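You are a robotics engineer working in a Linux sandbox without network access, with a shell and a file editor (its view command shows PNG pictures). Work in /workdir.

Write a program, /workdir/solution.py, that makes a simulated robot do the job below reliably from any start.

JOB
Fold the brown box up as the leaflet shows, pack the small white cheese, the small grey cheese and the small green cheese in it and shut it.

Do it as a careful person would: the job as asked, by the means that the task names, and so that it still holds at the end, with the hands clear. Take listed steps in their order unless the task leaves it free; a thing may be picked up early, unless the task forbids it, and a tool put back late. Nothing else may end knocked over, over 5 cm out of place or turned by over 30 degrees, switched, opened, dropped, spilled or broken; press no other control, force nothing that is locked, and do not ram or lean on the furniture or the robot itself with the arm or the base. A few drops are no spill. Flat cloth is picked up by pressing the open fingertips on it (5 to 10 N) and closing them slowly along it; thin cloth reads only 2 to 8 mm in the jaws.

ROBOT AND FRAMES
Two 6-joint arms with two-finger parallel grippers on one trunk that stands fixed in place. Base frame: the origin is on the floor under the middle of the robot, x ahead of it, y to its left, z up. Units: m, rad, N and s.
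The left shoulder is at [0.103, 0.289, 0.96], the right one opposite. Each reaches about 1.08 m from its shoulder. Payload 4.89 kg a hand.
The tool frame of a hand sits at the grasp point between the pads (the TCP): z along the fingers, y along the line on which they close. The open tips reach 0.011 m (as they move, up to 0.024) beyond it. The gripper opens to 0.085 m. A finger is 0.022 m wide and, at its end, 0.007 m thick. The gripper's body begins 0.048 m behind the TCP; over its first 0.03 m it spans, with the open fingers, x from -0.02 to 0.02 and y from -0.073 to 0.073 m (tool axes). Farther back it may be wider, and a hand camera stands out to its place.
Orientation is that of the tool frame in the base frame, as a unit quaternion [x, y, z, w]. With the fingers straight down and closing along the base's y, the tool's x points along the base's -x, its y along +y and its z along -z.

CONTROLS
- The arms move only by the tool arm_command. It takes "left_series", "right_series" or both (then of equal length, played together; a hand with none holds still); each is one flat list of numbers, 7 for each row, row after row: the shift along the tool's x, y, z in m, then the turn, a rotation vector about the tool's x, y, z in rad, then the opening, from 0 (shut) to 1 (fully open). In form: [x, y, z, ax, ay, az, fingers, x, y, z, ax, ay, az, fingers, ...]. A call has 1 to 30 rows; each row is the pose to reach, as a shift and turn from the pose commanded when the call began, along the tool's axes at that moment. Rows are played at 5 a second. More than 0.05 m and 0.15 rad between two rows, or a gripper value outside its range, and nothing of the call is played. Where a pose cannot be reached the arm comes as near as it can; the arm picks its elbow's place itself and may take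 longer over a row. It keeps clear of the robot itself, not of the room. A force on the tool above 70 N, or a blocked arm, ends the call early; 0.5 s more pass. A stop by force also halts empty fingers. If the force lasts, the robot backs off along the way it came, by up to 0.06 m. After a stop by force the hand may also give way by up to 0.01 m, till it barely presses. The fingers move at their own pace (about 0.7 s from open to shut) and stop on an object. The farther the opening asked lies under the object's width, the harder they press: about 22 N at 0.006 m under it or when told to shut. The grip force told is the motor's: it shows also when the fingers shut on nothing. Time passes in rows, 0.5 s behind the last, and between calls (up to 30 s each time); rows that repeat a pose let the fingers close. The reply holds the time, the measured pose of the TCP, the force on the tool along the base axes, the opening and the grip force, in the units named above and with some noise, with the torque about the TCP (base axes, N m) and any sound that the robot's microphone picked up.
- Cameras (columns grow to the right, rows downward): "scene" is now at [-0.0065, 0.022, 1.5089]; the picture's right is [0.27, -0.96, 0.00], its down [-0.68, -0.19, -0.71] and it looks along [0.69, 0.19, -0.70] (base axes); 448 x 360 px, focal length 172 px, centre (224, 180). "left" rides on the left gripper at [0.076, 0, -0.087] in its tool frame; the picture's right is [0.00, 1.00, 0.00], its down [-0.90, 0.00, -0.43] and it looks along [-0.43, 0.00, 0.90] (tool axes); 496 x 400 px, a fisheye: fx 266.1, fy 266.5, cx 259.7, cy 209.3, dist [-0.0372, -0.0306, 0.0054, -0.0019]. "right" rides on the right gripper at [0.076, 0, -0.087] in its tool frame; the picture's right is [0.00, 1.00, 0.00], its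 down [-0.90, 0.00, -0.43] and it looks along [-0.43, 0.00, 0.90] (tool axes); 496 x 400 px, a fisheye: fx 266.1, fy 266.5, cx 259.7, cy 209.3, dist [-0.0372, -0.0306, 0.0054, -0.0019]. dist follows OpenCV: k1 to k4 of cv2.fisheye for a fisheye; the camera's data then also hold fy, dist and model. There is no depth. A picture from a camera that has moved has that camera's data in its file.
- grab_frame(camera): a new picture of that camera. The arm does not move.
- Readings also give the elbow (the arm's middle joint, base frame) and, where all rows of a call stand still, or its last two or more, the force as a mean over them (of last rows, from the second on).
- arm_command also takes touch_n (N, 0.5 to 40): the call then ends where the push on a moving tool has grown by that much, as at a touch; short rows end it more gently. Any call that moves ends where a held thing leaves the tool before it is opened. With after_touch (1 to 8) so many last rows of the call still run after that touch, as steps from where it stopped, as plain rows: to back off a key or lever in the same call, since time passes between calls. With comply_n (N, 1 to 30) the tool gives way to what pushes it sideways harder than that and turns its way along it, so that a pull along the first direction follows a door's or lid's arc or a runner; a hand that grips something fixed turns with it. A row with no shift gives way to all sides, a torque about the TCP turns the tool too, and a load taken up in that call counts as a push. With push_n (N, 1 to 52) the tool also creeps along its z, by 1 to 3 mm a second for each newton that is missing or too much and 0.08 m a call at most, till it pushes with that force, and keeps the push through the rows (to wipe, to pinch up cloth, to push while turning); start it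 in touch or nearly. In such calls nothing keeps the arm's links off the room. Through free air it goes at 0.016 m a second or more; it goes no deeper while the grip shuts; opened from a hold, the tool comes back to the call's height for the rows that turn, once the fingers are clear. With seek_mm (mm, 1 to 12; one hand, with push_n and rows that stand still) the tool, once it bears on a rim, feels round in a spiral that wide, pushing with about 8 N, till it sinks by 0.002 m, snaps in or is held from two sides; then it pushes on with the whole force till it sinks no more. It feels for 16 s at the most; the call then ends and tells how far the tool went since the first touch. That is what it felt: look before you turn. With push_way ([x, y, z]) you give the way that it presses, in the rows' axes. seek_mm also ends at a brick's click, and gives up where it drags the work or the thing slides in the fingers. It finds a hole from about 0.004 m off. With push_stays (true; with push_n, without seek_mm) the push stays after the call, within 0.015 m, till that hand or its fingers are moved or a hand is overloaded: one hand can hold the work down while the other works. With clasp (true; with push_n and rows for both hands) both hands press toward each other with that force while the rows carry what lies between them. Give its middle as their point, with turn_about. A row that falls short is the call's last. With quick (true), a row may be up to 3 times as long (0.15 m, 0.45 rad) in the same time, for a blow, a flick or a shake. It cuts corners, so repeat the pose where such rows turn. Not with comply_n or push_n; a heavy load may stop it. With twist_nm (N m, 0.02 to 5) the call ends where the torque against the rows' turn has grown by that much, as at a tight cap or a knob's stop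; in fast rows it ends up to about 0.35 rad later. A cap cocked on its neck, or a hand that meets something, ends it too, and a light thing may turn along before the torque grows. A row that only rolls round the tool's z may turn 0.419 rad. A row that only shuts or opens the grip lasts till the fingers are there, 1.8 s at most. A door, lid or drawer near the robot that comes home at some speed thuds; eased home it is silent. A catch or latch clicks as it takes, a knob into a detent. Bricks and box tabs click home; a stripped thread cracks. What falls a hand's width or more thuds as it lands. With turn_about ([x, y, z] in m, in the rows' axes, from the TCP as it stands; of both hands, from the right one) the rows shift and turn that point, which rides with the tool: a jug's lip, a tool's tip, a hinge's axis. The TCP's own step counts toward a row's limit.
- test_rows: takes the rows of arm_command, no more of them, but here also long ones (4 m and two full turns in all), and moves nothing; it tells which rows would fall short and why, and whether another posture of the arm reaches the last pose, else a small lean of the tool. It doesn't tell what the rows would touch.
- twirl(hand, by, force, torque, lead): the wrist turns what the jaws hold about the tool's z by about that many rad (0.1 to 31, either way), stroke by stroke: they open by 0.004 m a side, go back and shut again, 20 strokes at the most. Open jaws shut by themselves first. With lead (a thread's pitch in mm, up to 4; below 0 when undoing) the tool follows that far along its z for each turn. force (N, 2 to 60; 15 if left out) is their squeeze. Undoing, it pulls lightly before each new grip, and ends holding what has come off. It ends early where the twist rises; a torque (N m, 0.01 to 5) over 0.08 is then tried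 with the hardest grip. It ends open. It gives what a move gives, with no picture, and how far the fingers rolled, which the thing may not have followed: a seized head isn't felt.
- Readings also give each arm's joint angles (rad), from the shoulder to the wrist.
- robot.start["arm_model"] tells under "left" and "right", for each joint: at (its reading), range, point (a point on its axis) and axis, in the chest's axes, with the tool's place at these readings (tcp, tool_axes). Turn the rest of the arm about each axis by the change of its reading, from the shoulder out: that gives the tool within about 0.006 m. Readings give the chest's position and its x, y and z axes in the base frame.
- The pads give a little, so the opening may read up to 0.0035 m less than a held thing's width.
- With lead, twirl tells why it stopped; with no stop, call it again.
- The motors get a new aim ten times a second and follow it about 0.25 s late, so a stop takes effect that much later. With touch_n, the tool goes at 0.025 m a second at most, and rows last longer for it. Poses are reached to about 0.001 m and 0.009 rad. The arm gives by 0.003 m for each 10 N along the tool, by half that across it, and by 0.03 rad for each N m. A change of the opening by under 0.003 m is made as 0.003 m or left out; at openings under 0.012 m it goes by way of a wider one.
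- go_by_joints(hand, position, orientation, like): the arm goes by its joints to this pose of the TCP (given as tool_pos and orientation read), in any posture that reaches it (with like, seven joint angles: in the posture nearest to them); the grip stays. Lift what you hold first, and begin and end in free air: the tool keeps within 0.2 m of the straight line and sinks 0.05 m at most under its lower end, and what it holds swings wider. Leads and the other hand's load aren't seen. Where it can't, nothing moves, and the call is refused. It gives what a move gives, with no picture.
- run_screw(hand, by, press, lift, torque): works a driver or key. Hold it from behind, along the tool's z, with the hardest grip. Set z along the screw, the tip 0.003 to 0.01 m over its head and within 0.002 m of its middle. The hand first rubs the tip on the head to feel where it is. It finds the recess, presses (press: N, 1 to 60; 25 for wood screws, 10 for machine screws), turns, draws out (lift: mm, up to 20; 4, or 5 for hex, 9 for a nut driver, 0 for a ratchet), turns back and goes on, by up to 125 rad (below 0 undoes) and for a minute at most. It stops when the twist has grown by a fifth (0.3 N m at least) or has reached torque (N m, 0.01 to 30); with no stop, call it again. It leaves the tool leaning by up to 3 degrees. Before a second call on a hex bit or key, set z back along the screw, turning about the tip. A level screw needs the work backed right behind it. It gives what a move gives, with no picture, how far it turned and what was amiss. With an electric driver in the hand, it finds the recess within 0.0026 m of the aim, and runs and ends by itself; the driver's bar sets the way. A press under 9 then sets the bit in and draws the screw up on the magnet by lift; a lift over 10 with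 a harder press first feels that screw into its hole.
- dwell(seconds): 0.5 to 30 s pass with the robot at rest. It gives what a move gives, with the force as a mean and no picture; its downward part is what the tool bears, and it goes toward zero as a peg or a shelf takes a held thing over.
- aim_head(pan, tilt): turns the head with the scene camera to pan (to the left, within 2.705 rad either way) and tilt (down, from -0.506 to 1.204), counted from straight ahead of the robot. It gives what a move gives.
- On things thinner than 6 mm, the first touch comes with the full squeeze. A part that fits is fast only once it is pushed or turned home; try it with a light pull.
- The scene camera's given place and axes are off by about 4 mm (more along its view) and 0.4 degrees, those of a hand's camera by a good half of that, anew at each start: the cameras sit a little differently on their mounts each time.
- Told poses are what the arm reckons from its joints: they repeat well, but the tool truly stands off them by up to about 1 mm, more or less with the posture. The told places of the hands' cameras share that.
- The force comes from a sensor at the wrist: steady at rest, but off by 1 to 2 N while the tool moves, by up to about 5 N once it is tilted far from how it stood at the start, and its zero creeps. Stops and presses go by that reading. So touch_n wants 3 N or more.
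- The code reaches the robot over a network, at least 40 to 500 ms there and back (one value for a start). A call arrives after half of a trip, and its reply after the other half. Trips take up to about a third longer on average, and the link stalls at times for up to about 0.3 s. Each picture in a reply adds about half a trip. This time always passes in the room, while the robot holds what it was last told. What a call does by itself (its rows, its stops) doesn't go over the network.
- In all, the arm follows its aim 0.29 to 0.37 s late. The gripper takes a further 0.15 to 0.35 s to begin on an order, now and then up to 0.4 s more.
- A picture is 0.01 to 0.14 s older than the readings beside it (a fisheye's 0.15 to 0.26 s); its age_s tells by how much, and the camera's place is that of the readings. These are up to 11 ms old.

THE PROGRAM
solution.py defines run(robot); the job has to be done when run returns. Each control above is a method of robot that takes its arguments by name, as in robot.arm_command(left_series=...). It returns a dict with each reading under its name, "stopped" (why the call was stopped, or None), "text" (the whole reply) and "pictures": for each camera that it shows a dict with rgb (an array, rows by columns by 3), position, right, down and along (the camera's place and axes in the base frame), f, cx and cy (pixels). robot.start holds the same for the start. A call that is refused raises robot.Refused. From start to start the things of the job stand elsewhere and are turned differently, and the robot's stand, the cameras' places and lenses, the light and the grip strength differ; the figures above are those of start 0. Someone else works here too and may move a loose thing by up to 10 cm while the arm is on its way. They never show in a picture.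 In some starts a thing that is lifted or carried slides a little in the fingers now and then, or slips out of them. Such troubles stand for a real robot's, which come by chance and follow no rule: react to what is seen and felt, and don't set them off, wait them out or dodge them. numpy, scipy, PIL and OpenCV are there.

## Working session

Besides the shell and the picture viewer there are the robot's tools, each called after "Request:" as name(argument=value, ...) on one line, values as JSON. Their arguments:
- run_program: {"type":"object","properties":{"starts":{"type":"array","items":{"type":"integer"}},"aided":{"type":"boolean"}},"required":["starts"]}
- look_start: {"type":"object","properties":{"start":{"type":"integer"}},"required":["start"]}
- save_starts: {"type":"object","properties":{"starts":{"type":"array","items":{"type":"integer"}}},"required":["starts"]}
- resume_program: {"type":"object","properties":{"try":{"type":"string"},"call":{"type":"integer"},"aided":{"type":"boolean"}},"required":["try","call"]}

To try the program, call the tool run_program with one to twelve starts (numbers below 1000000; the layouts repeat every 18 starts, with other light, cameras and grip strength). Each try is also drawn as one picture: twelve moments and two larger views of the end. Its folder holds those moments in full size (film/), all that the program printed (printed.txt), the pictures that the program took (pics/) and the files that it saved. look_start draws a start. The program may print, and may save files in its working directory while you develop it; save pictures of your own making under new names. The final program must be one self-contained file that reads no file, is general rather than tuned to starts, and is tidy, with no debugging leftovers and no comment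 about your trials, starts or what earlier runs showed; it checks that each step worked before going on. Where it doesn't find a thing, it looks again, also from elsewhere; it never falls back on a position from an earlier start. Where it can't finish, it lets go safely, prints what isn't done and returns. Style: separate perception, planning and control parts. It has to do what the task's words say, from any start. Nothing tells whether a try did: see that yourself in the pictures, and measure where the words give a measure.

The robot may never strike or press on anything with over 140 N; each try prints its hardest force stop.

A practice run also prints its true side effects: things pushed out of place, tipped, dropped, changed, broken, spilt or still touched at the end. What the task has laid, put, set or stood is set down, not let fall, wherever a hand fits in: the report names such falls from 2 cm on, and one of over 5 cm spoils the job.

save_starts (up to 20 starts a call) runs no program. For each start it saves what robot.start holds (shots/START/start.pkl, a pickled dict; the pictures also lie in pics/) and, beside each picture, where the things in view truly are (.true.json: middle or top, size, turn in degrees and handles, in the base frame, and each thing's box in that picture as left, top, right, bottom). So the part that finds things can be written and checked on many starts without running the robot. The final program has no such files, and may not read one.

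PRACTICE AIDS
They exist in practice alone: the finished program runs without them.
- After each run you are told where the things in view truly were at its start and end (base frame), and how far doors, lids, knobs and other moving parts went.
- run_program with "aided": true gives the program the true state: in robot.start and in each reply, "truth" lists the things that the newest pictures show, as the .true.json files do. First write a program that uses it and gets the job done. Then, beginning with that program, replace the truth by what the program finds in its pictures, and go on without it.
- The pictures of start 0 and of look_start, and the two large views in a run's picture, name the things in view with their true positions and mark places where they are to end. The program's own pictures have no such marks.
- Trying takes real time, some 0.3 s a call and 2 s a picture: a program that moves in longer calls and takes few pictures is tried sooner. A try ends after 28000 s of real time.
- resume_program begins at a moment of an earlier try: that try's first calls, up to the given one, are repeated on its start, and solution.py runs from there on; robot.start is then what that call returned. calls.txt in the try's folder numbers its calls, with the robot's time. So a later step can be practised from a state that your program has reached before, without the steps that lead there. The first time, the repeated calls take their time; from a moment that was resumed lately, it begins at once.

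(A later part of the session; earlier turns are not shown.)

```bash
cd /workdir && cat src/1_geometry.py src/2_perception.py
```

```text
"""Fold a roll-end carton from its flat blank, pack three cheeses in it and shut it.

One hand holds the card down while the other folds. Card springs back, so each crease is bent past its final
angle. The hand cameras find the box anew after every fold and check that the fold has stayed.

Lengths in a Frame are millimetres, in the base frame metres; angles are degrees unless they are headings.
"""
import re

import cv2
import numpy as np
from scipy.optimize import least_squares
from scipy.spatial.transform import Rotation as Rot

# ---------------------------------------------------------------- geometry

TABLE = 0.740
HANDS = ('left', 'right')
ARM_BASES = {'left': np.array([0.06, 0.42]), 'right': np.array([0.06, -0.42])}
PAD_WIDE, PAD_THICK, OPEN = 11.0, 7.0, 85.0
CHEESES = ('white', 'grey', 'green')
CHEESE_RADIUS, CHEESE_TOP = 27.0, 18.5

CARD, SKIN = 3.0, 1.5
SIDE_CREASE, SIDE_EDGE = 86.5, 134.7
FRONT_CREASE, TOP_CREASE, INNER_CREASE, FRONT_END = -81.5, -131.0, -138.0, -187.5
BACK_CREASE, LID_CREASE, FLAP_CREASE, LID_END = 82.0, 131.0, 283.3, 323.7
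WING_CREASE, WING_EDGE = 82.0, 123.4
NEAR, FAR = 1, -1
NAMES = {NEAR: 'near', FAR: 'far'}
TO_ROBOT, TO_LID, TO_FRONT = (1, 0, 0), (0, 1, 0), (0, -1, 0)
UP = np.array([0, 0, 1.0])


class Trouble(Exception):
    """A step did not work."""


def unit(v):
    v = np.asarray(v, float)
    return v / np.linalg.norm(v)


def cos(degrees):
    return np.cos(np.radians(degrees))


def sin(degrees):
    return np.sin(np.radians(degrees))


def ray(degrees):
    return np.stack([cos(degrees), sin(degrees)], -1)


def lean(x=0.0, y=0.0):
    """Direction from the fingertips to a hand that leans so many degrees toward +X and +Y."""
    return unit([sin(x) * cos(y), sin(y) * cos(x), cos(x) * cos(y)])


def tool_axes(z, x):
    z, x = unit(z), np.asarray(x, float)
    x = unit(x - z * (x @ z))
    return np.column_stack([x, np.cross(z, x), z])


def tip_reach(gap):
    """How far the fingertips stand beyond the TCP at this opening."""
    return np.sqrt(57.5 ** 2 - (gap / 2 - 5.7) ** 2) - 33.0


def mesh(reach, pitch):
    """Square grid of (X, Y) round the origin; columns run along X."""
    steps = np.arange(-round(reach / pitch), round(reach / pitch) + 1) * float(pitch)
    return np.stack(np.meshgrid(steps, steps), -1)


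def raised(points, height):
    points = np.asarray(points, float)
    return np.concatenate([points, np.full(points.shape[:-1] + (1,), float(height))], -1)


class Frame:
    """Millimetre frame on the table: Y along the heading (to the lid), X across it (to the robot), Z up."""

    def __init__(self, x, y, heading, mirrored=None):
        self.x, self.y, self.heading = x, y, heading
        self.mirrored = np.sin(heading) > 0 if mirrored is None else mirrored
        self.front, self.rear = HANDS[::-1] if self.mirrored else HANDS
        along = np.array([np.cos(heading), np.sin(heading), 0.0])
        across = np.array([along[1], -along[0], 0.0]) * (-1 if self.mirrored else 1)
        self.axes = np.column_stack([across, along, [0, 0, 1.0]])
        self.origin = np.array([x, y, TABLE])

    def world(self, points):
        return self.origin + np.asarray(points, float) @ self.axes.T * 1e-3

    def local(self, points):
        return (np.asarray(points, float) - self.origin) @ self.axes * 1e3

    def moved(self, X, Y, turn):
        """This frame shifted, and turned from its X toward its Y."""
        x, y, _ = self.world([X, Y, 0])
        return Frame(x, y, self.heading + np.radians(-turn if self.mirrored else turn), self.mirrored)

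    def turn_to(self, other):
        return (other.heading - self.heading + np.pi) % (2 * np.pi) - np.pi

    def pose(self, point, body=(0, 0, 1), camera=TO_ROBOT, gap=0.0, at=(0, 0)):
        """Tool pose (TCP, axes, opening) that puts a spot of the fingertips' plane (at: tool x, y) on a point."""
        axes = tool_axes(-np.asarray(body, float), camera)
        tcp = np.asarray(point, float) - axes @ [at[0], at[1], tip_reach(gap)]
        return self.world(tcp), tool_axes(self.axes @ axes[:, 2], self.axes @ axes[:, 0]), gap


def frame_at(place):
    """Frame at a place on the table with its X straight back toward the robot."""
    return Frame(place[0], place[1], -np.pi / 2)


def blank_panels():
    """Every panel of the flat blank: its parent, a point of its crease, the way out from it, and its outline."""
    def band(*rows):
        return [(s * half, Y) for half, Y in rows for s in (1, -1)]

    panels = {
        'base': (None, (0, 0), (0, 1), band((SIDE_CREASE, FRONT_CREASE), (SIDE_CREASE, BACK_CREASE))),
        'front wall': ('base', (0, FRONT_CREASE), (0, -1), band((86.5, FRONT_CREASE), (86.5, TOP_CREASE))),
        'wall top': ('front wall', (0, TOP_CREASE), (0, -1), band((84, TOP_CREASE), (84, INNER_CREASE))),
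        'inner wall': ('wall top', (0, INNER_CREASE), (0, -1), band((83, INNER_CREASE), (80.5, -185))),
        'back wall': ('base', (0, BACK_CREASE), (0, 1), band((86.5, BACK_CREASE), (86.5, LID_CREASE))),
        'lid': ('back wall', (0, LID_CREASE), (0, 1), band((WING_CREASE, LID_CREASE), (WING_CREASE, FLAP_CREASE))),
        'flap': ('lid', (0, FLAP_CREASE), (0, 1), band((75, FLAP_CREASE), (64, LID_END)))}
    for s, name in NAMES.items():
        def half(*points):
            return [(s * X, Y) for X, Y in points]

        side = f'{name} side'
        panels[side] = ('base', (s * SIDE_CREASE, 0), (s, 0),
                        half((SIDE_CREASE, -79), (SIDE_EDGE, -79), (SIDE_EDGE, 79), (SIDE_CREASE, 79)))
        for end, which, tip in ((-1, 'front', 138), (1, 'back', 133)):
            panels[f'{name} {which} ear'] = (side, (0, end * 79), (0, end), half(
                (88.5, end * 79), (133, end * 79), (133, end * (tip - 18)), (123, end * tip), (88.5, end * tip)))
        panels[f'{name} wing'] = ('lid', (s * WING_CREASE, 0), (s, 0), half(
            (WING_CREASE, 137), (98, 143), (107, 153), (116, 168), (WING_EDGE, 182), (WING_EDGE, 261),
            (WING_CREASE, 277)))
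        panels[f'{name} tab'] = ('inner wall', (0, -185), (0, -1),
                                 half((31, -185), (63, -185), (63, FRONT_END), (31, FRONT_END)))
    return panels


PANELS = blank_panels()


def panel_corners(angles):
    """Corners of both faces of every panel, in the box's frame, with the creases bent by these angles."""
    placed, corners = {None: (np.eye(3), np.zeros(3))}, {}
    for name, (parent, root, out, outline) in PANELS.items():
        turn, shift = placed[parent]
        crease = np.array([*root, SKIN])
        bend = Rot.from_rotvec(np.radians(angles.get(name, 0)) * np.array([out[1], -out[0], 0])).as_matrix()
        placed[name] = turn, shift = turn @ bend, turn @ (crease - bend @ crease) + shift
        corners[name] = np.vstack([raised(outline, 0), raised(outline, CARD)]) @ turn.T + shift
    return corners


# ---------------------------------------------------------------- perception

# For each cheese: the mix of log colours in which it stands out, by how much at the least, and the height of
# its outline on the camera's side (the white one's flank is like the table, so only its top shows).
CHEESE_LOOKS = {'white': ((0, 0.3, 0.7), 0.10, CHEESE_TOP), 'grey': ((-1.5, 0, 1), 0.16, 1),
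                'green': ((-1, 2, -1), 0.2, 1)}
MOUNT_SLACK = np.array([2.3e-3] * 3 + [4e-3] * 3)


class View:
    """One picture of a hand camera. mount corrects the camera's told place and axes."""

    def __init__(self, hand, picture, mount, table=None):
        self.hand, self.picture, self.mount, self.table = hand, picture, mount, table
        told = np.column_stack([picture[key] for key in ('right', 'down', 'along')])
        self.axes = Rot.from_matrix(told).as_matrix()
        self.log_rgb = np.log(cv2.GaussianBlur(picture['rgb'].astype(np.float32), (0, 0), 0.7) + 4)

    @property
    def place(self):
        return np.array(self.picture['position']) + self.axes @ self.mount[:3]

    def pixels(self, points):
        seen = (points - self.place) @ self.axes @ Rot.from_rotvec(self.mount[3:]).as_matrix()
        off_axis = np.hypot(seen[..., 0], seen[..., 1]) + 1e-12
        angle = np.arctan2(off_axis, seen[..., 2])
        bent = angle * np.polyval([*self.picture['dist'][::-1], 1], angle ** 2)
        scale = np.where(angle < 1.0, bent, 9) / off_axis
        return seen[..., :2] * scale[..., None] * [self.picture['f'], self.picture['fy']] + [
            self.picture['cx'], self.picture['cy']]

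    def colours(self, points):
        """Log colours at points in space; NaN outside the picture."""
        spots = self.pixels(points).astype(np.float32).reshape(len(points), -1, 2)
        found = cv2.remap(self.log_rgb, spots, None, cv2.INTER_LINEAR, borderValue=(np.nan,) * 3)
        return found.reshape(points.shape)

    def wood(self):
        """Log colour of the bare table top."""
        places = raised(mesh(0.35, 0.01) + self.place[:2], TABLE)
        seen = self.colours(places)[self.table.holds(places, 15) & (places[..., 0] < self.table.front + 0.33)]
        seen = seen[seen[:, 1] > np.nanpercentile(seen[:, 1], 85) - 0.7]
        brown = seen[:, 0] - seen[:, 2]
        return np.median(seen[brown < np.percentile(brown, 15) + 0.14], axis=0)

    def cardness(self, places):
        """What hides places on the table: 1 for card, -1 for nothing, NaN where that cannot be told."""
        colours = self.colours(places) - self.wood()
        brown = colours[..., 0] - colours[..., 2]
        hand = (colours[..., 1] < -0.85) & (brown < 0.2)
        return np.where(self.table.holds(places, 4) & ~hand, np.clip(brown / 0.16 - 1, -1, 1), np.nan)


class Table:
    """The table top's front, left and right edges, found where the dark floor ends."""

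    def __init__(self, views):
        across = np.arange(-0.15, 0.15, 0.005)
        self.front = max(self.edge(view, [(x, view.place[1]) for x in np.arange(0.8, 0.45, -0.002)], across, (0, 1))
                         for view in views)
        self.left, self.right = (
            self.edge(view, [(self.front + 0.09, y) for y in view.place[1] + way * np.arange(0, 0.45, 0.002)],
                      across / 3, (1, 0)) for view, way in zip(views, (1, -1)))

    @staticmethod
    def edge(view, line, offsets, sideways):
        """The coordinate along a line at which the picture turns dark, or the last one seen if it does not."""
        line = np.array(line)
        strip = view.colours(raised(line[:, None] + offsets[:, None] * sideways, TABLE))[..., 1]
        seen = np.isfinite(strip).mean(axis=1) > 0.6
        line, bright = line[seen], np.nanpercentile(strip[seen], 60, axis=1)
        drops = [bright[k - 12:k].mean() - bright[k:k + 12].mean() for k in range(12, len(bright) - 11)]
        best = np.argmax(drops)
        return line[best + 12 if drops[best] > 0.5 else -1] @ sideways[::-1]

    def holds(self, places, margin):
        x, y, margin = places[..., 0], places[..., 1], margin * 1e-3
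        return (x > self.front + margin) & (y < self.left - margin) & (y > self.right + margin)


def cast(view, box, points):
    """Where points (in the box's frame) appear on the table as the camera sees them."""
    eye = box.local(view.place)
    return eye[:2] + (points[..., :2] - eye[:2]) * eye[2] / np.maximum(eye[2] - points[..., 2:], 20)


def silhouette(view, box, corners, reach, pitch):
    """The cells of mesh(reach, pitch) that the box hides."""
    half = round(reach / pitch)
    mask = np.zeros((2 * half + 1,) * 2, np.uint8)
    for points in corners.values():
        cells = np.round((cast(view, box, points) / pitch + half) * 16).astype(np.int32)
        cv2.fillConvexPoly(mask, cv2.convexHull(cells), 1, shift=4)
    return mask.astype(np.float32)


def search_box(views, guess, angles, reach, swing):
    """The pose round a guess at which the box's silhouette covers the most card."""
    size, pitch, best = 372, 4, (-np.inf, guess)
    maps = [np.nan_to_num(view.cardness(guess.world(raised(mesh(size + reach, pitch), 0)))).astype(np.float32)
            for view in views]
    corners = panel_corners(angles)
    for turn in np.arange(-swing, swing + 1, 2.0):
        spin = Rot.from_euler('z', turn, degrees=True).as_matrix()
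        turned = {name: points @ spin.T for name, points in corners.items()}
        scores = sum(cv2.matchTemplate(card, silhouette(view, guess, turned, size, pitch), cv2.TM_CCORR)
                     for view, card in zip(views, maps))
        if scores.max() > best[0]:
            best = scores.max(), guess.moved(*mesh(reach, pitch).reshape(-1, 2)[scores.argmax()], turn)
    return best[1]


def outline(view, box, corners, panels):
    """Points of some panels that lie on the box's silhouette, and the silhouette's outward normals there."""
    hulls = {name: points[cv2.convexHull(cast(view, box, points).astype(np.float32), returnPoints=False)[:, 0]]
             for name, points in corners.items()}
    points, normals = [], []
    for name in panels:
        for a, b in zip(hulls[name], np.roll(hulls[name], -1, axis=0)):
            run = cast(view, box, b) - cast(view, box, a)
            length = np.linalg.norm(run)
            for along in np.arange(3, length - 2, 4.0):
                points.append(a + (b - a) * along / length)
                normals.append([run[1] / length, -run[0] / length])
    points, normals = np.array(points), np.array(normals)
    probes = cast(view, box, points) + np.array([0.7, 3, 7])[:, None, None] * normals
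    free = np.ones(len(points), bool)
    for hull in hulls.values():
        hull = cast(view, box, hull)
        runs, offsets = np.roll(hull, -1, axis=0) - hull, probes[..., None, :] - hull
        free &= ~(runs[:, 0] * offsets[..., 1] > runs[:, 1] * offsets[..., 0]).all(axis=-1).any(axis=0)
    return points[free], normals[free]


def edge_marks(view, box, corners, panels, span):
    """Outline points paired with the card edges seen near them: point, pixel, and mm outward per pixel."""
    points, normals = outline(view, box, corners, panels)
    feet, offsets = cast(view, box, points), np.arange(-span - 3, span + 3.1, 0.5)
    card = view.cardness(box.world(raised(feet[:, None] + offsets[:, None] * normals[:, None], 0)))
    windows = np.lib.stride_tricks.sliding_window_view(card, 13, axis=1)
    steps = windows[..., :6].mean(axis=-1) - windows[..., 7:].mean(axis=-1)
    visible = np.isfinite(steps[:, steps.shape[1] // 2])
    steps = np.nan_to_num(steps)
    peaks = steps.argmax(axis=1)
    weights = np.maximum(steps - 0.7 * steps.max(axis=1, keepdims=True), 0) + 1e-9
    weights *= abs(np.arange(steps.shape[1]) - peaks[:, None]) <= 6
    edges = feet + (weights @ offsets[6:-6] / weights.sum(axis=1))[:, None] * normals
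    found = visible & (steps.max(axis=1) > 0.6)
    pixel, outward, onward = (view.pixels(box.world(raised(edges + shift, 0)))[found]
                              for shift in (0, normals, normals[:, ::-1] * [1, -1]))
    scale = np.linalg.inv(np.stack([outward - pixel, onward - pixel], -1))[:, 0]
    return (points[found], pixel, scale), visible.sum()


def fit_box(views, box, angles, panels, calibrate=False):
    """Refine the box's pose on the edges of the given panels. None if too few of them are where they belong.

    With calibrate the cameras' mounts are fitted too, which takes views from differently turned hands.
    """
    corners = panel_corners(angles)
    mounts = list({view.hand: view.mount for view in views}.values()) if calibrate else []
    for span in (12, 6, 3):
        marks, visible = zip(*(edge_marks(view, box, corners, panels, span) for view in views))

        def misses(values):
            for mount, slack in zip(mounts, values[3:].reshape(-1, 6)):
                mount[:] = slack * MOUNT_SLACK
            pose = box.moved(*values[:3])
            return np.concatenate([((view.pixels(pose.world(points)) - pixel) * scale).sum(axis=1)
                                   for view, (points, pixel, scale) in zip(views, marks)])

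        def costs(values):
            miss = misses(values)
            return np.concatenate([miss / np.sqrt(1 + (miss / (span / 3)) ** 2), values[:3] * 0.05, values[3:] * 2])

        values = least_squares(costs, np.concatenate([np.zeros(3), *(m / MOUNT_SLACK for m in mounts)])).x
        agreed = (abs(misses(values)) < 2.5).sum()
        box = box.moved(*values[:3])
    return box if agreed > max(40, 0.5 * sum(visible)) else None


def likeliest(views, box, angles, states):
    """The one of the states (angles of some creases) whose silhouette covers the most card in the pictures."""
    reach, pitch = 372, 2
    maps = [np.nan_to_num(view.cardness(box.world(raised(mesh(reach, pitch), 0)))) for view in views]

    def covered(state):
        corners = panel_corners({**angles, **state})
        return sum((card * silhouette(view, box, corners, reach, pitch)).sum() for view, card in zip(views, maps))

    return max(states, key=covered)


def rim_scores(view, kind, centres):
    """How clearly a cheese's outline shows round each of the centres: about 1 for a cheese, 0 for none."""
    channel, least, near_rim = CHEESE_LOOKS[kind]
    ways = ray(np.arange(0, 360, 18.0)) * 1e-3
    facing = (view.place[:2] - centres) @ ways.T > 0
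    heights = TABLE + np.where(facing, near_rim, CHEESE_TOP)[..., None] * 1e-3
    inner, outer = (view.colours(np.concatenate([centres[:, None] + radius * ways, heights], -1)) @ channel
                    for radius in (CHEESE_RADIUS - 3, CHEESE_RADIUS + 3))
    return np.nan_to_num(np.tanh((inner - outer) / least), nan=-0.3).mean(axis=1)


def looks_like(view, kind, centre):
    patch = view.colours(raised(centre + mesh(0.014, 0.002), TABLE + CHEESE_TOP * 1e-3)).reshape(-1, 3) - view.wood()
    red, green, blue = patch.mean(axis=0)
    greenness = 2 * green - red - blue
    if not patch[:, 1].std() < 0.2:
        return False
    if kind == 'green':
        return greenness > 0.18 and green > -0.9
    if kind == 'grey':
        return greenness < 0.15 and -0.3 < red - blue < 0.03 and -0.95 < green < -0.13
    return greenness < 0.18 and -0.22 < red - blue < 0.13 and green > -0.25


def sightings(view, kind, centres):
    """Score and place of every spot among the centres that looks like this cheese."""
    centres = centres[np.linalg.norm(centres - view.place[:2], axis=1) < 0.55]
    scores = np.concatenate([rim_scores(view, kind, part) for part in np.array_split(centres, 4)])
    while scores.max() > 0.4:
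        rough = centres[scores.argmax()]
        scores[np.linalg.norm(centres - rough, axis=1) < 0.03] = 0
        close = (rough + mesh(6, 0.5) * 1e-3).reshape(-1, 2)
        fine = rim_scores(view, kind, close)
        centre = np.average(close, axis=0, weights=np.maximum(fine - fine.max() + 0.08, 0))
        if fine.max() > 0.6 and looks_like(view, kind, centre):
            yield fine.max(), centre


def find_cheese(views, kind, near, reach, taken):
    """Where a cheese lies within reach (mm) of a place, other than at the places taken; None if nowhere."""
    table, centres = views[0].table, (near + mesh(reach, 4) * 1e-3).reshape(-1, 2)
    centres = centres[table.holds(centres, 0) & (centres[:, 0] < table.front + 0.55)]
    found = [(score - 0.5 * np.linalg.norm(place - view.place[:2]), place)
             for view in views for score, place in sightings(view, kind, centres)
             if all(np.linalg.norm(place - other) > 0.03 for other in taken)]
    return max(found, key=lambda sighting: sighting[0])[1] if found else None


def covered_places(views):
    """The places on the table, 10 mm apart, that none of the pictures shows as bare wood."""
    table = views[0].table
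    places = raised(mesh(0.8, 0.01) + (table.front, 0), TABLE)
    bare = np.zeros(places.shape[:2], bool)
    for view in views:
        red, green, blue = np.moveaxis(view.colours(places) - view.wood(), -1, 0)
        bare |= (abs(green + 0.1) < 0.4) & (abs(red - blue) < 0.13) & (abs(2 * green - red - blue) < 0.13)
    covered = cv2.morphologyEx((~bare).astype(np.uint8), cv2.MORPH_OPEN, np.ones((3, 3))) > 0
    return places[covered & table.holds(places, 20)][:, :2]
```

```bash
cd /workdir && cat src/3_planning.py
```

```text
# ---------------------------------------------------------------- planning

EASY_REACH, FAIR_REACH, FULL_REACH = 0.945, 1.04, 1.06
TILTS = (EASY_REACH, 0.98, 1.003, 1.022, 1.036, 1.048, FULL_REACH), (12, 20, 25, 30, 34, 38, 42)
SLIDING_AREA, FOLDING_AREA = ((-145, -225), (145, 360)), ((-175, -225), (175, 470))
BOX_SPOTS = (((-38, -10), TO_ROBOT), ((38, -10), TO_ROBOT), ((0, 42), TO_FRONT), ((0, -38), TO_FRONT),
             ((-48, 14), TO_ROBOT), ((48, 14), TO_ROBOT), ((-48, -12), TO_ROBOT), ((48, -12), TO_ROBOT),
             ((-20, 45), TO_FRONT), ((20, 45), TO_FRONT), ((0, 0), TO_ROBOT))


def reach(hand, places):
    return np.linalg.norm(np.asarray(places)[..., :2] - ARM_BASES[hand], axis=-1)


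def work_place(box, table):
    """Where the blank is folded: square to the robot, where both hands reach all of it."""
    x = np.clip(table.front + 0.16, 0.72, 0.75)
    if box.mirrored:
        return Frame(x, min(0.10, table.left - 0.35), np.pi / 2)
    return Frame(x, max(-0.10, table.right + 0.35), -np.pi / 2)


def slide(box, goal):
    """The frames, some 15 mm apart, that the blank passes on its way to the goal."""
    turn = box.turn_to(goal)
    count = int(np.ceil((np.linalg.norm(goal.origin - box.origin) + 0.33 * abs(turn)) / 0.015)) + 1
    return [Frame(*(box.origin + (goal.origin - box.origin) * t)[:2], box.heading + turn * t, box.mirrored)
            for t in np.linspace(0, 1, count + 1)]


def room(places, frames, area):
    """How far (mm) places on the table lie outside an area of each of the frames."""
    spots = np.array([frame.local(raised(places, TABLE))[..., :2] for frame in frames])
    return np.linalg.norm(spots - np.clip(spots, *area), axis=-1).min(axis=0)


def out_of_way(places, box, goal, margin):
    return np.minimum(room(places, slide(box, goal), SLIDING_AREA),
                      room(places, [goal], FOLDING_AREA)) > CHEESE_RADIUS + margin


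def apart(places, others, distance):
    """Which of the places lie farther than a distance from all the others."""
    others = np.reshape(list(others), (-1, 2))
    return (np.linalg.norm(places[:, None] - others, axis=-1) > distance).all(axis=1)


def next_shift(cheeses, box, goal, table, clutter):
    """A cheese that is in the way or hard to reach, the hand to shift it and where to; None if all lie well."""
    for kind in sorted(cheeses, key=lambda kind: reach(box.front, cheeses[kind])):
        place = cheeses[kind]
        if out_of_way(place, box, goal, 0) and reach(box.front, place) < EASY_REACH:
            continue
        hand = box.front if reach(box.front, place) < FAIR_REACH else min(HANDS, key=lambda hand: reach(hand, place))
        if reach(hand, place) > FULL_REACH:
            raise Trouble(f'the {kind} cheese is out of reach')
        spots = (mesh(0.8, 0.01) + (table.front, 0)).reshape(-1, 2)
        spots = spots[table.holds(spots, 50) & (spots[:, 0] < table.front + 0.3) & (room(spots, [box], SLIDING_AREA) > 35)
                      & (np.maximum(reach(hand, spots), reach(box.front, spots)) < FAIR_REACH - 0.02)]
        spots = spots[apart(spots, (cheeses[other] for other in cheeses if other != kind), 0.095)
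                      & apart(spots, clutter, 0.08)]
        if not len(spots):
            raise Trouble(f'there is no free place for the {kind} cheese')
        good = out_of_way(spots, box, goal, 15) & (reach(box.front, spots) < EASY_REACH - 0.02)
        return kind, hand, spots[np.argmin(np.linalg.norm(spots - place, axis=1) + 2 * ~good)]
    return None


def fingers_fit(place, camera, others):
    """Whether open fingers fit round a cheese, clear of the others, with the camera on this side."""
    fingers = place + np.outer((-0.04, 0.04), (-camera[1], camera[0]))
    return apart(fingers, others, (CHEESE_RADIUS + 9) * 1e-3).all()


def grip_side(hand, place, others):
    """The side that the hand leans to at a cheese on the table: toward its arm, or as near to that as fits."""
    home = np.degrees(np.arctan2(*(ARM_BASES[hand] - place)[::-1]))
    sides = ray(home + np.array([0, 20, -20, 40, -40, 60, -60]))
    return next((side for side in sides if fingers_fit(place, side, others)), sides[0])


def grip_tilt(hand, *places):
    """How far a hand has to tilt toward its arm to reach all these places."""
    return np.interp(reach(hand, places).max(), *TILTS)


def cheese_pose(place, side, tilt, up, gap):
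    """Jaws round a cheese, tilted to their camera's side; shut on it, their lowest corner is so far up."""
    frame = frame_at(place)
    side = np.array([*side, 0]) @ frame.axes
    tcp, axes, _ = frame.pose(UP * up + sin(tilt) * (PAD_WIDE * UP - 6 * side), side * sin(tilt) + UP * cos(tilt),
                              side, 2 * CHEESE_RADIUS - 2)
    return tcp, axes, gap


def box_spot(box, packed):
    """A free spot in the box and the side for the hand's camera there."""
    for spot, camera in BOX_SPOTS:
        place, side = box.world((*spot, 0))[:2], (box.axes @ camera)[:2]
        if fingers_fit(place, side, packed) and apart(place[None], packed, 0.057):
            return place, side
    raise Trouble('there is no room left in the box')


def in_box(place, box):
    return room(place, [box], ((-64, -56), (64, 60))) == 0


def lookout(hand, frame, point, camera=TO_ROBOT, tilt=6):
    """A pose from which the hand's camera looks down, drawn back toward its arm if that is needed."""
    tcp, axes, gap = frame.pose(point, np.array(camera) * sin(tilt) + UP * cos(tilt), camera, OPEN)
    tcp[:2] += (ARM_BASES[hand] - tcp[:2]) * max(0, 1 - 0.84 / reach(hand, tcp))
    return tcp, axes, gap


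def survey_poses(x, y):
    return {hand: lookout(hand, frame_at((x, way * y)), (0, 0, 240), tilt=12) for hand, way in zip(HANDS, (1, -1))}


def parking_pose(hand):
    return lookout(hand, frame_at(ARM_BASES[hand] + (0.45, 0)), (0, 0, 240))


def inspection_poses(box, camera=TO_ROBOT):
    shift = 20 * np.array(camera) + (0, 0, 215)
    return {box.front: lookout(box.front, box, shift + (0, -120, 0), camera),
            box.rear: lookout(box.rear, box, shift + (0, 200, 0), camera)}


def clasp_pose(box, hand, out, up):
    """Open jaws set across one end of the flat blank, so far out from its edge."""
    end, edge = (-1, FRONT_END) if hand == box.front else (1, LID_END)
    return box.pose((0, edge + end * out, up), lean(0, 4 * end), (0, -end, 0), OPEN, at=(PAD_WIDE, 0))


class Hinge:
    """A crease seen from its end: 'out' runs along the flat panel to its free edge, 'up' from the table."""

    def __init__(self, box, root, out, length, camera=TO_ROBOT):
        self.box, self.root, self.out = box, np.array(root, float), np.array(out, float)
        self.length, self.camera = length, camera
        self.leading = -self.out @ tool_axes(-UP, camera)[:, :2] * [PAD_WIDE, PAD_THICK]

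    def pose(self, out, up, tilt=0.0):
        """Shut fingers with their leading lower edge at (out, up), the hand tilted outward."""
        return self.box.pose(self.root + self.out * out + UP * up, self.out * sin(tilt) + UP * cos(tilt),
                             self.camera, at=self.leading)

    def spot(self, tip):
        """(out, up) of the leading lower edge of upright shut fingers with their tips at this point."""
        offset = self.box.local(tip) - self.root
        return offset @ self.out - abs(self.leading).sum(), offset[2]

    def shifted(self, out, up):
        return Hinge(self.box, self.root + self.out * out + UP * up, self.out, self.length, self.camera)


def pad_spot(length, angle, tilt, lever, squeeze, lap):
    """(out, up) of a tilted pad's lower edge that carries a panel first by its edge, then by its face."""
    under, flush = np.array([0, SKIN]) + SKIN * ray(angle - 90), 90 - tilt
    if angle < flush:
        return under + (length - squeeze) * ray(angle) - lap * ray(flush)
    return under + np.interp(angle, [flush, flush + 35], [length - lap, lever]) * ray(angle) - squeeze * ray(angle - 90)


def panel_pose(hinge, angle, lever, full_tilt):
    """Shut fingers that have swung a panel up to this angle."""
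    tilt = np.interp(angle, [30, 140], [0, full_tilt])
    out, up = pad_spot(hinge.length, angle, tilt, lever, np.interp(angle, [0, 25, 45, 65], [7, 6, 3, 1.5]),
                       np.interp(angle, [45, 75], [4, 8]))
    return hinge.pose(out, max(up, 0), tilt)


def ear_pose(box, side, end, upright, angle, clear=0, lift=0):
    """Shut fingers behind an ear at this angle, on a side that stands at the angle upright."""
    up, inward = np.array([side * cos(upright), 0, sin(upright)]), np.array([-side * sin(upright), 0, cos(upright)])
    out = np.array([0, end, 0])
    behind = sin(angle) * out - cos(angle) * inward
    stand = SKIN + abs(behind[:2]) @ [PAD_WIDE, PAD_THICK] + clear
    X, Y, Z = (side * SIDE_CREASE, end * 79, SKIN) + 10 * up + 37 * (cos(angle) * out + sin(angle) * inward) + stand * behind
    return box.pose((X, Y, max(Z, 12) + lift), lean(0, 5 * end))


def inner_wall_pose(hinge, angle, lever, down=0):
    """Shut fingers behind the inner wall; the narrow wall top next to it gives a little too."""
    out, up = (-3.5, SKIN) + 7 * ray(14) + lever * ray(angle) + SKIN * ray(angle - 90)
    return hinge.pose(out, up - down)


def wall_jaws(hinge, X, out, up, tilt, gap=OPEN, aside=0):
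    """Jaws across the front wall: the outer pad's lower edge at (out, up), the hand tilted outward and aside."""
    return hinge.box.pose(hinge.root + hinge.out * out + (X, 0, up), lean(aside, -tilt), TO_ROBOT, gap, at=(0, gap / 2))


def front_wall_pose(hinge, X, angle):
    """Open jaws whose outer finger has swung the front wall up to this angle."""
    tilt = np.interp(angle, [30, 90], [8, 25])
    spot = pad_spot(58, angle, tilt, 46, np.interp(angle, [25, 45, 65, 90], [6, 3, 1.5, 0]),
                    np.interp(angle, [45, 70], [3, 8]))
    return wall_jaws(hinge, X, *spot, tilt)


def on_lid(angle, along):
    """(Y, Z) on the outside of the lid, which points at this angle from the top of the upright back wall."""
    return (BACK_CREASE, 51) + along * ray(angle) + SKIN * ray(angle - 90)


def rear_jaws(box, spot, tilt, back=PAD_THICK):
    """Open jaws in line with the lid's swing, the tip of the leading finger at a spot (Y, Z)."""
    return box.pose((0, *spot), lean(0, tilt), TO_ROBOT, OPEN, at=(0, OPEN / 2 + back))


def lid_pusher(box, angle):
    """The rear jaws behind the open lid, which has swung to this angle about the back wall's foot."""
    return rear_jaws(box, (BACK_CREASE, 0) + 174 * ray(angle), np.interp(angle, [50, 90], [45, 35]))


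def lid_straddle(box, angle, slack=1):
    """The rear jaws astride the back corner: one finger presses the lid, the other backs the wall."""
    tilt = np.interp(angle, [150, 180], [35, 22])
    Y = BACK_CREASE + SKIN + slack - OPEN * cos(tilt)
    return rear_jaws(box, on_lid(angle, (BACK_CREASE - Y + SKIN * sin(angle)) / -cos(angle)), tilt, 0)


def front_jaws(box, Y, Z, tilt=33):
    """Open jaws side by side across the box, their leading lower edge at (Y, Z)."""
    return box.pose((0, Y, Z), lean(0, -tilt), TO_FRONT, OPEN, at=(-PAD_WIDE, 0))


def flap_guide(box, lid, flap, tilt, press):
    """The front jaws on the outside of the flap, with the lid and the flap at these angles."""
    spot = (BACK_CREASE, 51) + 152 * ray(lid) + 24 * ray(lid + flap) + (SKIN - press) * ray(lid + flap - 90)
    return front_jaws(box, *spot, tilt)
```

```bash
cd /workdir && cat src/4_control.py
```

```text
# ---------------------------------------------------------------- control

DOWN = np.diag([-1.0, 1.0, -1.0])
ROW_SHIFT, ROW_TURN, ROWS = 45.0, 0.122, 30
HOLDING_FORCE = 1.3


def to_wrist(axes):
    """Tilt (two numbers) and roll of a tool against straight down; blending these never winds the wrist up."""
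    axis = np.cross(DOWN[:, 2], axes[:, 2])
    tilt = axis * np.arctan2(np.linalg.norm(axis), -axes[2, 2]) / max(np.linalg.norm(axis), 1e-9)
    level = Rot.from_rotvec(-tilt).as_matrix() @ axes @ DOWN
    return np.array([tilt[0], tilt[1], np.arctan2(level[1, 0], level[0, 0])])


def from_wrist(wrist):
    return (Rot.from_rotvec([wrist[0], wrist[1], 0]) * Rot.from_rotvec([0, 0, wrist[2]])).as_matrix() @ DOWN


class Arms:
    """Moves the hands through poses (TCP, axes, opening in mm) and keeps the newest readings."""

    def __init__(self, robot):
        self.robot, self.reading, self.clicks = robot, robot.start, 0
        self.aim = {hand: (*self.measured(hand), min(OPEN, self.gap(hand))) for hand in HANDS}

    def measured(self, hand):
        return (np.array(self.reading[f'{hand}_tool_pos']),
                Rot.from_quat(self.reading[f'{hand}_orientation']).as_matrix())

    def gap(self, hand):
        return self.reading[f'{hand}_finger_gap'] * 1e3

    def grip_force(self, hand):
        return self.reading[f'{hand}_finger_force']

    def force(self, hand):
        return np.array(self.reading[f'{hand}_ft_force'])

    def tip(self, hand):
        tcp, axes = self.measured(hand)
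        return tcp + axes[:, 2] * tip_reach(self.gap(hand)) * 1e-3

    def resync(self, *hands):
        """Rows count from the commanded pose; with no load on a hand, that is the measured one."""
        for hand in hands:
            self.aim[hand] = (*self.measured(hand), self.aim[hand][2])

    def rows(self, paths, step):
        """Cut the hands' paths into rows that reach each of their poses together."""
        paths = {hand: [self.aim[hand], *(path if isinstance(path, list) else [path])] for hand, path in paths.items()}
        rows = {hand: [] for hand in paths}
        for k in range(1, max(map(len, paths.values()))):
            legs = {hand: (path[min(k - 1, len(path) - 1)], path[min(k, len(path) - 1)]) for hand, path in paths.items()}
            count = int(np.ceil(max(max(np.linalg.norm(b[0] - a[0]) * 1e3 / step,
                                        np.linalg.norm(to_wrist(b[1]) - to_wrist(a[1])) / ROW_TURN, 1)
                                    for a, b in legs.values())))
            for hand, (a, b) in legs.items():
                rows[hand] += [(a[0] + (b[0] - a[0]) * t, from_wrist(to_wrist(a[1]) * (1 - t) + to_wrist(b[1]) * t), b[2])
                               for t in np.arange(1, count + 1) / count]
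        return rows

    def series(self, hand, poses):
        start, axes, _ = self.aim[hand]
        return [float(value) for tcp, turned, gap in poses for value in (
            *(axes.T @ (tcp - start)), *Rot.from_matrix(axes.T @ turned).as_rotvec(), gap / OPEN)]

    def move(self, paths, step=ROW_SHIFT, **options):
        """Play a pose or a list of poses for each hand. True if the touch asked for ended the move."""
        rows = self.rows(paths, step)
        while any(rows.values()):
            self.reading = self.robot.arm_command(
                **{f'{hand}_series': self.series(hand, poses[:ROWS]) for hand, poses in rows.items()}, **options)
            self.clicks += self.reading['text'].count('click')
            self.aim.update({hand: poses[:ROWS][-1] for hand, poses in rows.items()})
            stopped = self.reading['stopped'] or ('out of reach' in self.reading['text'] and 'a pose is out of reach')
            if not stopped:
                rows = {hand: poses[ROWS:] for hand, poses in rows.items()}
                continue
            self.resync(*rows)
            if 'as much as was asked' in stopped:
                return True
            if 'left the tool' not in stopped:
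                raise Trouble(stopped)
            row = re.search(r'row (\d+)', stopped)
            rows = self.rows({hand: poses[int(row[1]) - 1 if row else -1:] for hand, poses in rows.items()}, step)
        return False

    def stay(self, hand, rows, gap=None, **options):
        tcp, axes, asked = self.aim[hand]
        self.move({hand: [(tcp, axes, asked if gap is None else gap)] * rows}, **options)

    def lift(self, hand, height):
        self.resync(hand)
        tcp, axes, gap = self.aim[hand]
        self.move({hand: (tcp + UP * height * 1e-3, axes, gap)})
        self.resync(hand)

    def withdraw(self, hand):
        """Let go of whatever the jaws hold and back the hand out along its fingers."""
        self.resync(hand)
        if self.grip_force(hand) > HOLDING_FORCE and self.gap(hand) > 2:
            self.stay(hand, 3, gap=min(OPEN, self.gap(hand) + 14))
        tcp, axes, gap = self.aim[hand]
        if tcp[2] < TABLE + 0.2:
            self.move({hand: (tcp + UP * 0.03 - axes[:, 2] * 0.08, axes, gap)})
        self.resync(hand)

    def dwell(self, seconds):
        self.reading = self.robot.dwell(seconds=seconds)
        self.clicks += self.reading['text'].count('click')


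def hold_down(arms, box, hand, spot, body, camera, force):
    """Press the card onto the table with shut fingers; the push stays until the hand is moved."""
    arms.move({hand: [box.pose((*spot, up), body, camera) for up in (90, 12)]})
    arms.resync(hand)
    arms.move({hand: box.pose((*spot, -3), body, camera)}, touch_n=4)
    way = unit([*0.2 * unit(ARM_BASES[hand] - arms.tip(hand)[:2]), -1])
    arms.stay(hand, 6, push_n=force, push_stays=True, push_way=(way @ arms.aim[hand][1]).tolist())


def slide_blank(arms, box, goal):
    """Clasp the flat blank between its ends and slide it over the table."""
    arms.move({hand: [clasp_pose(box, hand, 9, up) for up in (70, 9)] for hand in HANDS})
    arms.resync(*HANDS)
    floor = {}
    for hand in HANDS:
        arms.move({hand: clasp_pose(box, hand, 9, -3)}, touch_n=3)
        floor[hand] = box.local(arms.tip(hand))[2]
    free = arms.force(box.rear) - arms.force(box.front)
    arms.move({hand: [clasp_pose(box, hand, out, floor[hand]) for out in (7, -2.8)] for hand in HANDS}, step=5)
    clasped = (arms.force(box.rear) - arms.force(box.front) - free) @ box.axes[:, 1] > 5
    if not clasped:
        raise Trouble('the blank is not between the hands')
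    arms.move({hand: [clasp_pose(frame, hand, -2.8, floor[hand]) for frame in slide(box, goal)] for hand in HANDS})
    arms.move({hand: [clasp_pose(goal, hand, 9, floor[hand] + up) for up in (1, 90)] for hand in HANDS})


def feel_hinge(arms, hand, hinge):
    """The hinge as it truly lies, found by touching the table and then the flat panel's free edge."""
    arms.move({hand: [hinge.pose(hinge.length + 7, up) for up in (75, 8)]})
    arms.resync(hand)
    arms.move({hand: hinge.pose(hinge.length + 7, -2.5)}, touch_n=3)
    floor = hinge.spot(arms.tip(hand))[1]
    arms.move({hand: hinge.pose(hinge.length + 6, floor + 0.3)})
    if not arms.move({hand: hinge.pose(hinge.length - 7, floor + 0.3)}, touch_n=4):
        raise Trouble('the edge of the card is not where it was seen')
    return hinge.shifted(hinge.spot(arms.tip(hand))[0] - hinge.length, floor)


def pry(arms, hand, hinge, angles=(13, 27)):
    """Lift a flat panel a little by friction on its edge, so that it stays off the table. Gives the felt hinge."""
    for squeeze in (8, 10, 12):
        felt, radius = feel_hinge(arms, hand, hinge), hinge.length - squeeze
        arms.move({hand: [felt.pose(radius, -0.6)] + [felt.pose(*radius * ray(angle)) for angle in angles]})
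        pressed = arms.force(hand)
        arms.move({hand: [felt.pose(felt.length + 5, up) for up in (16, 1)]})
        if (pressed - arms.force(hand)) @ hinge.box.axes @ hinge.out > 3:
            return felt
    raise Trouble('the card does not lift')


def raise_panel(arms, hand, hinge, flat, top, lever, tilt, seconds):
    """Swing a panel up to the angle top, keep it there for a moment, and let it spring back."""
    if flat:
        hinge = pry(arms, hand, hinge)
    else:
        arms.move({hand: [hinge.pose(hinge.length + 7, up) for up in (75, 3)]})
    angles = (5, 18, 31, 44, 54, 62, *range(70, top - 5, 12), top)
    arms.move({hand: [panel_pose(hinge, angle, lever, tilt) for angle in angles]})
    if seconds:
        arms.dwell(seconds)
    arms.move({hand: [panel_pose(hinge, angle, lever, tilt) for angle in (top - 20, top - 40)]
               + [hinge.pose(32, 38, tilt / 2), hinge.pose(32, 90)]})


def raise_side(arms, box, side, flat):
    if side == FAR:
        hand, holder, Y, tilt, hold = box.rear, box.front, 25, 8, ((58, 25), lean(30), TO_ROBOT)
    else:
        hand, holder, Y, tilt, hold = box.front, box.rear, 0, 25, ((-42, 10), lean(-4, 22), (1, 1.2, 0))
    hinge = Hinge(box, (side * SIDE_CREASE, Y, 0), (side, 0, 0), SIDE_EDGE - SIDE_CREASE)
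    arms.move({hand: hinge.pose(55, 90), holder: box.pose((*hold[0], 90), *hold[1:])})
    hold_down(arms, box, holder, *hold, 35)
    raise_panel(arms, hand, hinge, flat, 146, 33, tilt, 4)
    arms.lift(holder, 85)


def fold_ears(arms, box, end, upright, top):
    """Sweep both ears of one end inward, past square, while the other hand holds the base."""
    hand, holder = (box.rear, box.front) if end > 0 else (box.front, box.rear)
    hold = (0, -end * 38), lean(0, -end * 22), (0, -end, 0)
    arms.move({hand: ear_pose(box, NEAR, end, upright, 0, 30, 80), holder: box.pose((*hold[0], 100), *hold[1:])})
    hold_down(arms, box, holder, *hold, 35)
    for side in (NEAR, FAR):
        def ear(*where):
            return ear_pose(box, side, end, upright, *where)

        arms.move({hand: [ear(0, 30, 65), ear(0, 30), *map(ear, range(0, 91, 15)), *map(ear, np.linspace(105, top, 5))]})
        arms.dwell(3)
        arms.move({hand: [*map(ear, (top - 25, top - 50, 70, 50)), ear(50, 0, 60)]})
    arms.lift(holder, 85)


def crease_inner_wall(arms, box):
    """Break the inner wall's crease while the front wall still lies flat. Gives the felt hinge of the front wall."""
    hand, top = box.front, 145
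    hinge = pry(arms, hand, Hinge(box, (0, -134.5, 0), TO_FRONT, 50.5), (14, 28, 42, 55))
    arms.move({hand: [inner_wall_pose(hinge, angle, np.interp(angle, [30, 90], [42, 45]), 10) for angle in range(15, 91, 15)]
               + [inner_wall_pose(hinge, angle, 35) for angle in (100, 115, 130, top)]})
    arms.dwell(3)
    arms.move({hand: [inner_wall_pose(hinge, *way) for way in ((120, 42), (85, 48), (60, 52), (62, 90))]})
    return hinge.shifted(-53, 0)


def roll_front(arms, box, angles):
    """Raise the front wall, roll the inner wall over the ears and press its tabs into their slots."""
    hand, holder, X = box.front, box.rear, 40
    hinge = Hinge(box, (0, FRONT_CREASE, 0), TO_FRONT, 58)
    hold = (0, 40), lean(0, 22), TO_LID
    arms.move({hand: hinge.pose(110, 100), holder: box.pose((*hold[0], 100), *hold[1:])})
    hold_down(arms, box, holder, *hold, 35)
    if angles.get('inner wall', 0) < 30:
        hinge = crease_inner_wall(arms, box)
    if angles.get('front wall', 0) < 20:
        arms.move({hand: [wall_jaws(hinge, X, 74, 80, 8)] * 3 + [wall_jaws(hinge, X, 70, 1, 8)]})
        arms.move({hand: [wall_jaws(hinge, X, *52 * ray(angle), 8) for angle in (0, 13, 27)]})
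    else:
        arms.move({hand: [wall_jaws(hinge, X, 62, 100, 8)] * 3 + [wall_jaws(hinge, X, 60, 25, 8)]})
    arms.move({hand: [front_wall_pose(hinge, X, angle) for angle in (40, 50, 60, 70, 80, 89)]})
    arms.move({hand: [wall_jaws(hinge, X, 2, 48, 38, gap) for gap in (85, 70, 52, 34, 34, 34, 34)]})
    arms.move({hand: [wall_jaws(hinge, X, 2, up, tilt, 34, aside)
                      for up, tilt, aside in ((46, 15, 0), (44, 0, 8), (34, 0, 15), (23, 0, 15))]})
    for gap in (25, 16, 8):
        arms.move({hand: [wall_jaws(hinge, X, 2, 21, 0, gap, 15)] * 3})
    arms.lift(holder, 85)
    press_wall_top(arms, hinge, holder)
    arms.stay(hand, 3, gap=30)
    arms.lift(hand, 85)


def press_wall_top(arms, hinge, hand):
    def over(up, out=-3.5, tilt=0):
        return hinge.box.pose(hinge.root + hinge.out * out + (-42, 0, up), lean(-12, tilt), TO_LID)

    arms.move({hand: [over(95, -80, 10), over(75), over(62)]})
    arms.resync(hand)
    arms.move({hand: over(45)}, touch_n=5)
    for force in (25, 40, 50):
        arms.stay(hand, 6, push_n=force)
    arms.lift(hand, 60)
    arms.move({hand: over(110, -140, 10)})


def lid_hold(side):
    """Where and how the front hand holds the flat lid down, away from the wing on this side."""
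    return ((42, 195), lean(14, -28), TO_FRONT) if side == FAR else ((-38, 195), lean(8, -34), TO_FRONT)


def raise_lid_edge(arms, box, hinge, hold, flat, top, tilt, seconds):
    arms.move({box.rear: hinge.pose(hinge.length + 30, 120), box.front: box.pose((hold[0][0], 60, 130), *hold[1:])})
    hold_down(arms, box, box.front, *hold, 40)
    raise_panel(arms, box.rear, hinge, flat, top, 28, tilt, seconds)
    arms.lift(box.front, 85)


def raise_wing(arms, box, side, flat):
    hinge = Hinge(box, (side * WING_CREASE, 205, 0), (side, 0, 0), WING_EDGE - WING_CREASE)
    raise_lid_edge(arms, box, hinge, lid_hold(side), flat, 153, 8 if side == FAR else 15, 4)


def raise_flap(arms, box, flat):
    """Crease the flap only lightly: its spring against the front wall is what keeps the lid shut."""
    hinge = Hinge(box, (-25, FLAP_CREASE, 0), TO_LID, LID_END - FLAP_CREASE, TO_LID)
    raise_lid_edge(arms, box, hinge, lid_hold(NEAR), flat, 102, 10, 0)


def raise_back(arms, box, flat):
    """Swing back wall and lid up, first by the flap and then by the lid, while the front wall is held."""
    hand, hinge = box.rear, Hinge(box, (0, BACK_CREASE, 0), TO_LID, 0, TO_LID)

    def swing(radius, angle):
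        return hinge.pose(*radius * ray(angle), np.interp(angle, [50, 90], [45, 15]))

    def bend(angle):
        return hinge.pose(*on_lid(angle, 124) - (BACK_CREASE, 0), 15)

    arms.move({box.front: [box.pose((0, -78, up), gap=30) for up in (95, 27)], hand: hinge.pose(255, 110, 35)})
    arms.stay(box.front, 4, gap=5)
    if arms.grip_force(box.front) < 5:
        raise Trouble('the front wall is not in the jaws')
    if flat:
        arms.move({hand: [hinge.pose(250, 22, 35), hinge.pose(232, 15, 35)] + [
            hinge.pose(*radius * ray(angle), 35) for radius, angle in
            ((215, 4), (214, 10), (212, 18), (209, 26), (206, 34), (204, 42), (201, 51), (199, 60))]})
        arms.move({hand: [swing(*way) for way in ((205, 48), (212, 36), (218, 24))]})
    arms.move({hand: [swing(230, 14)] + [swing(172, angle) for angle in (14, 26, 38, 50, 62, 76, 90)] + [bend(102), bend(118)]})
    arms.dwell(3)
    arms.move({hand: [bend(100), bend(90)] + [swing(174, angle) for angle in (75, 60, 45, 35)] + [swing(230, 28)]})
    arms.stay(box.front, 3, gap=40)
    arms.lift(box.front, 85)


def shut_lid(arms, box):
    """Swing the lid over, guide its flap in behind the front wall and press it home."""
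    front, rear = box.front, box.rear
    arms.move({front: front_jaws(box, -100, 110), rear: lid_pusher(box, 35)})
    arms.move({front: [front_jaws(box, -100, 32), front_jaws(box, -83, 32)]})
    arms.move({rear: [lid_pusher(box, angle) for angle in (50, 62, 76, 90)]
               + [rear_jaws(box, on_lid(*way), 35) for way in ((105, 116), (120, 102))]})
    arms.move({rear: [rear_jaws(box, on_lid(*way), 35) for way in ((132, 92), (143, 82))]
               + [lid_straddle(box, 153, 9), lid_straddle(box, 155)]})
    arms.move({front: [front_jaws(box, -125, 40), front_jaws(box, -125, 105), flap_guide(box, 155, 50, 33, -8)]})
    for lid, *flap in ((157, 58, 33, 0), (160, 72, 25, 1), (160, 90, 15, 2), (160, 104, 10, 3), (165, 100, 10, 3),
                       (168.5, 96, 10, 3)):
        arms.move({front: flap_guide(box, lid, *flap), rear: lid_straddle(box, lid - 1)})
    arms.move({rear: [lid_straddle(box, angle) for angle in (171, 172.5, 174)]})
    arms.move({front: [front_jaws(box, -80, 60, 10), front_jaws(box, -100, 70, 10)]})
    arms.move({rear: [lid_straddle(box, angle) for angle in (176, 178, 180, 182)]})
    arms.dwell(6)
    arms.move({rear: [lid_straddle(box, *way) for way in ((181, 5), (176, 6), (170, 8))]})
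    arms.lift(rear, 90)


def grip_cheese(arms, hand, place, side, tilt):
    """Close the jaws on a cheese in small steps, no harder than it takes to carry it."""
    arms.move({hand: cheese_pose(place, side, tilt, 22, 76)})
    if arms.move({hand: cheese_pose(place, side, tilt, 3.5, 76)}, touch_n=4):
        raise Trouble('the fingers met something beside the cheese')
    for gap in (57, 54, 51, 48):
        arms.stay(hand, 3, gap=gap)
        if arms.grip_force(hand) > HOLDING_FORCE:
            return gap
    raise Trouble('the jaws closed on nothing')


def carry_cheese(arms, hand, place, side, target, target_side, tilt, height):
    """Pick a cheese up, carry it at a height and set it down."""
    gap = grip_cheese(arms, hand, place, side, tilt)
    arms.move({hand: [cheese_pose(place, side, tilt, height, gap), cheese_pose(target, target_side, tilt, height, gap)]})
    if arms.grip_force(hand) < HOLDING_FORCE / 2:
        raise Trouble('the cheese slipped out of the jaws')
    arms.move({hand: cheese_pose(target, target_side, tilt, 22, gap)})
    arms.move({hand: cheese_pose(target, target_side, tilt, 2, gap)}, touch_n=3)
    arms.stay(hand, 3, gap=63)
    arms.lift(hand, 80)
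```

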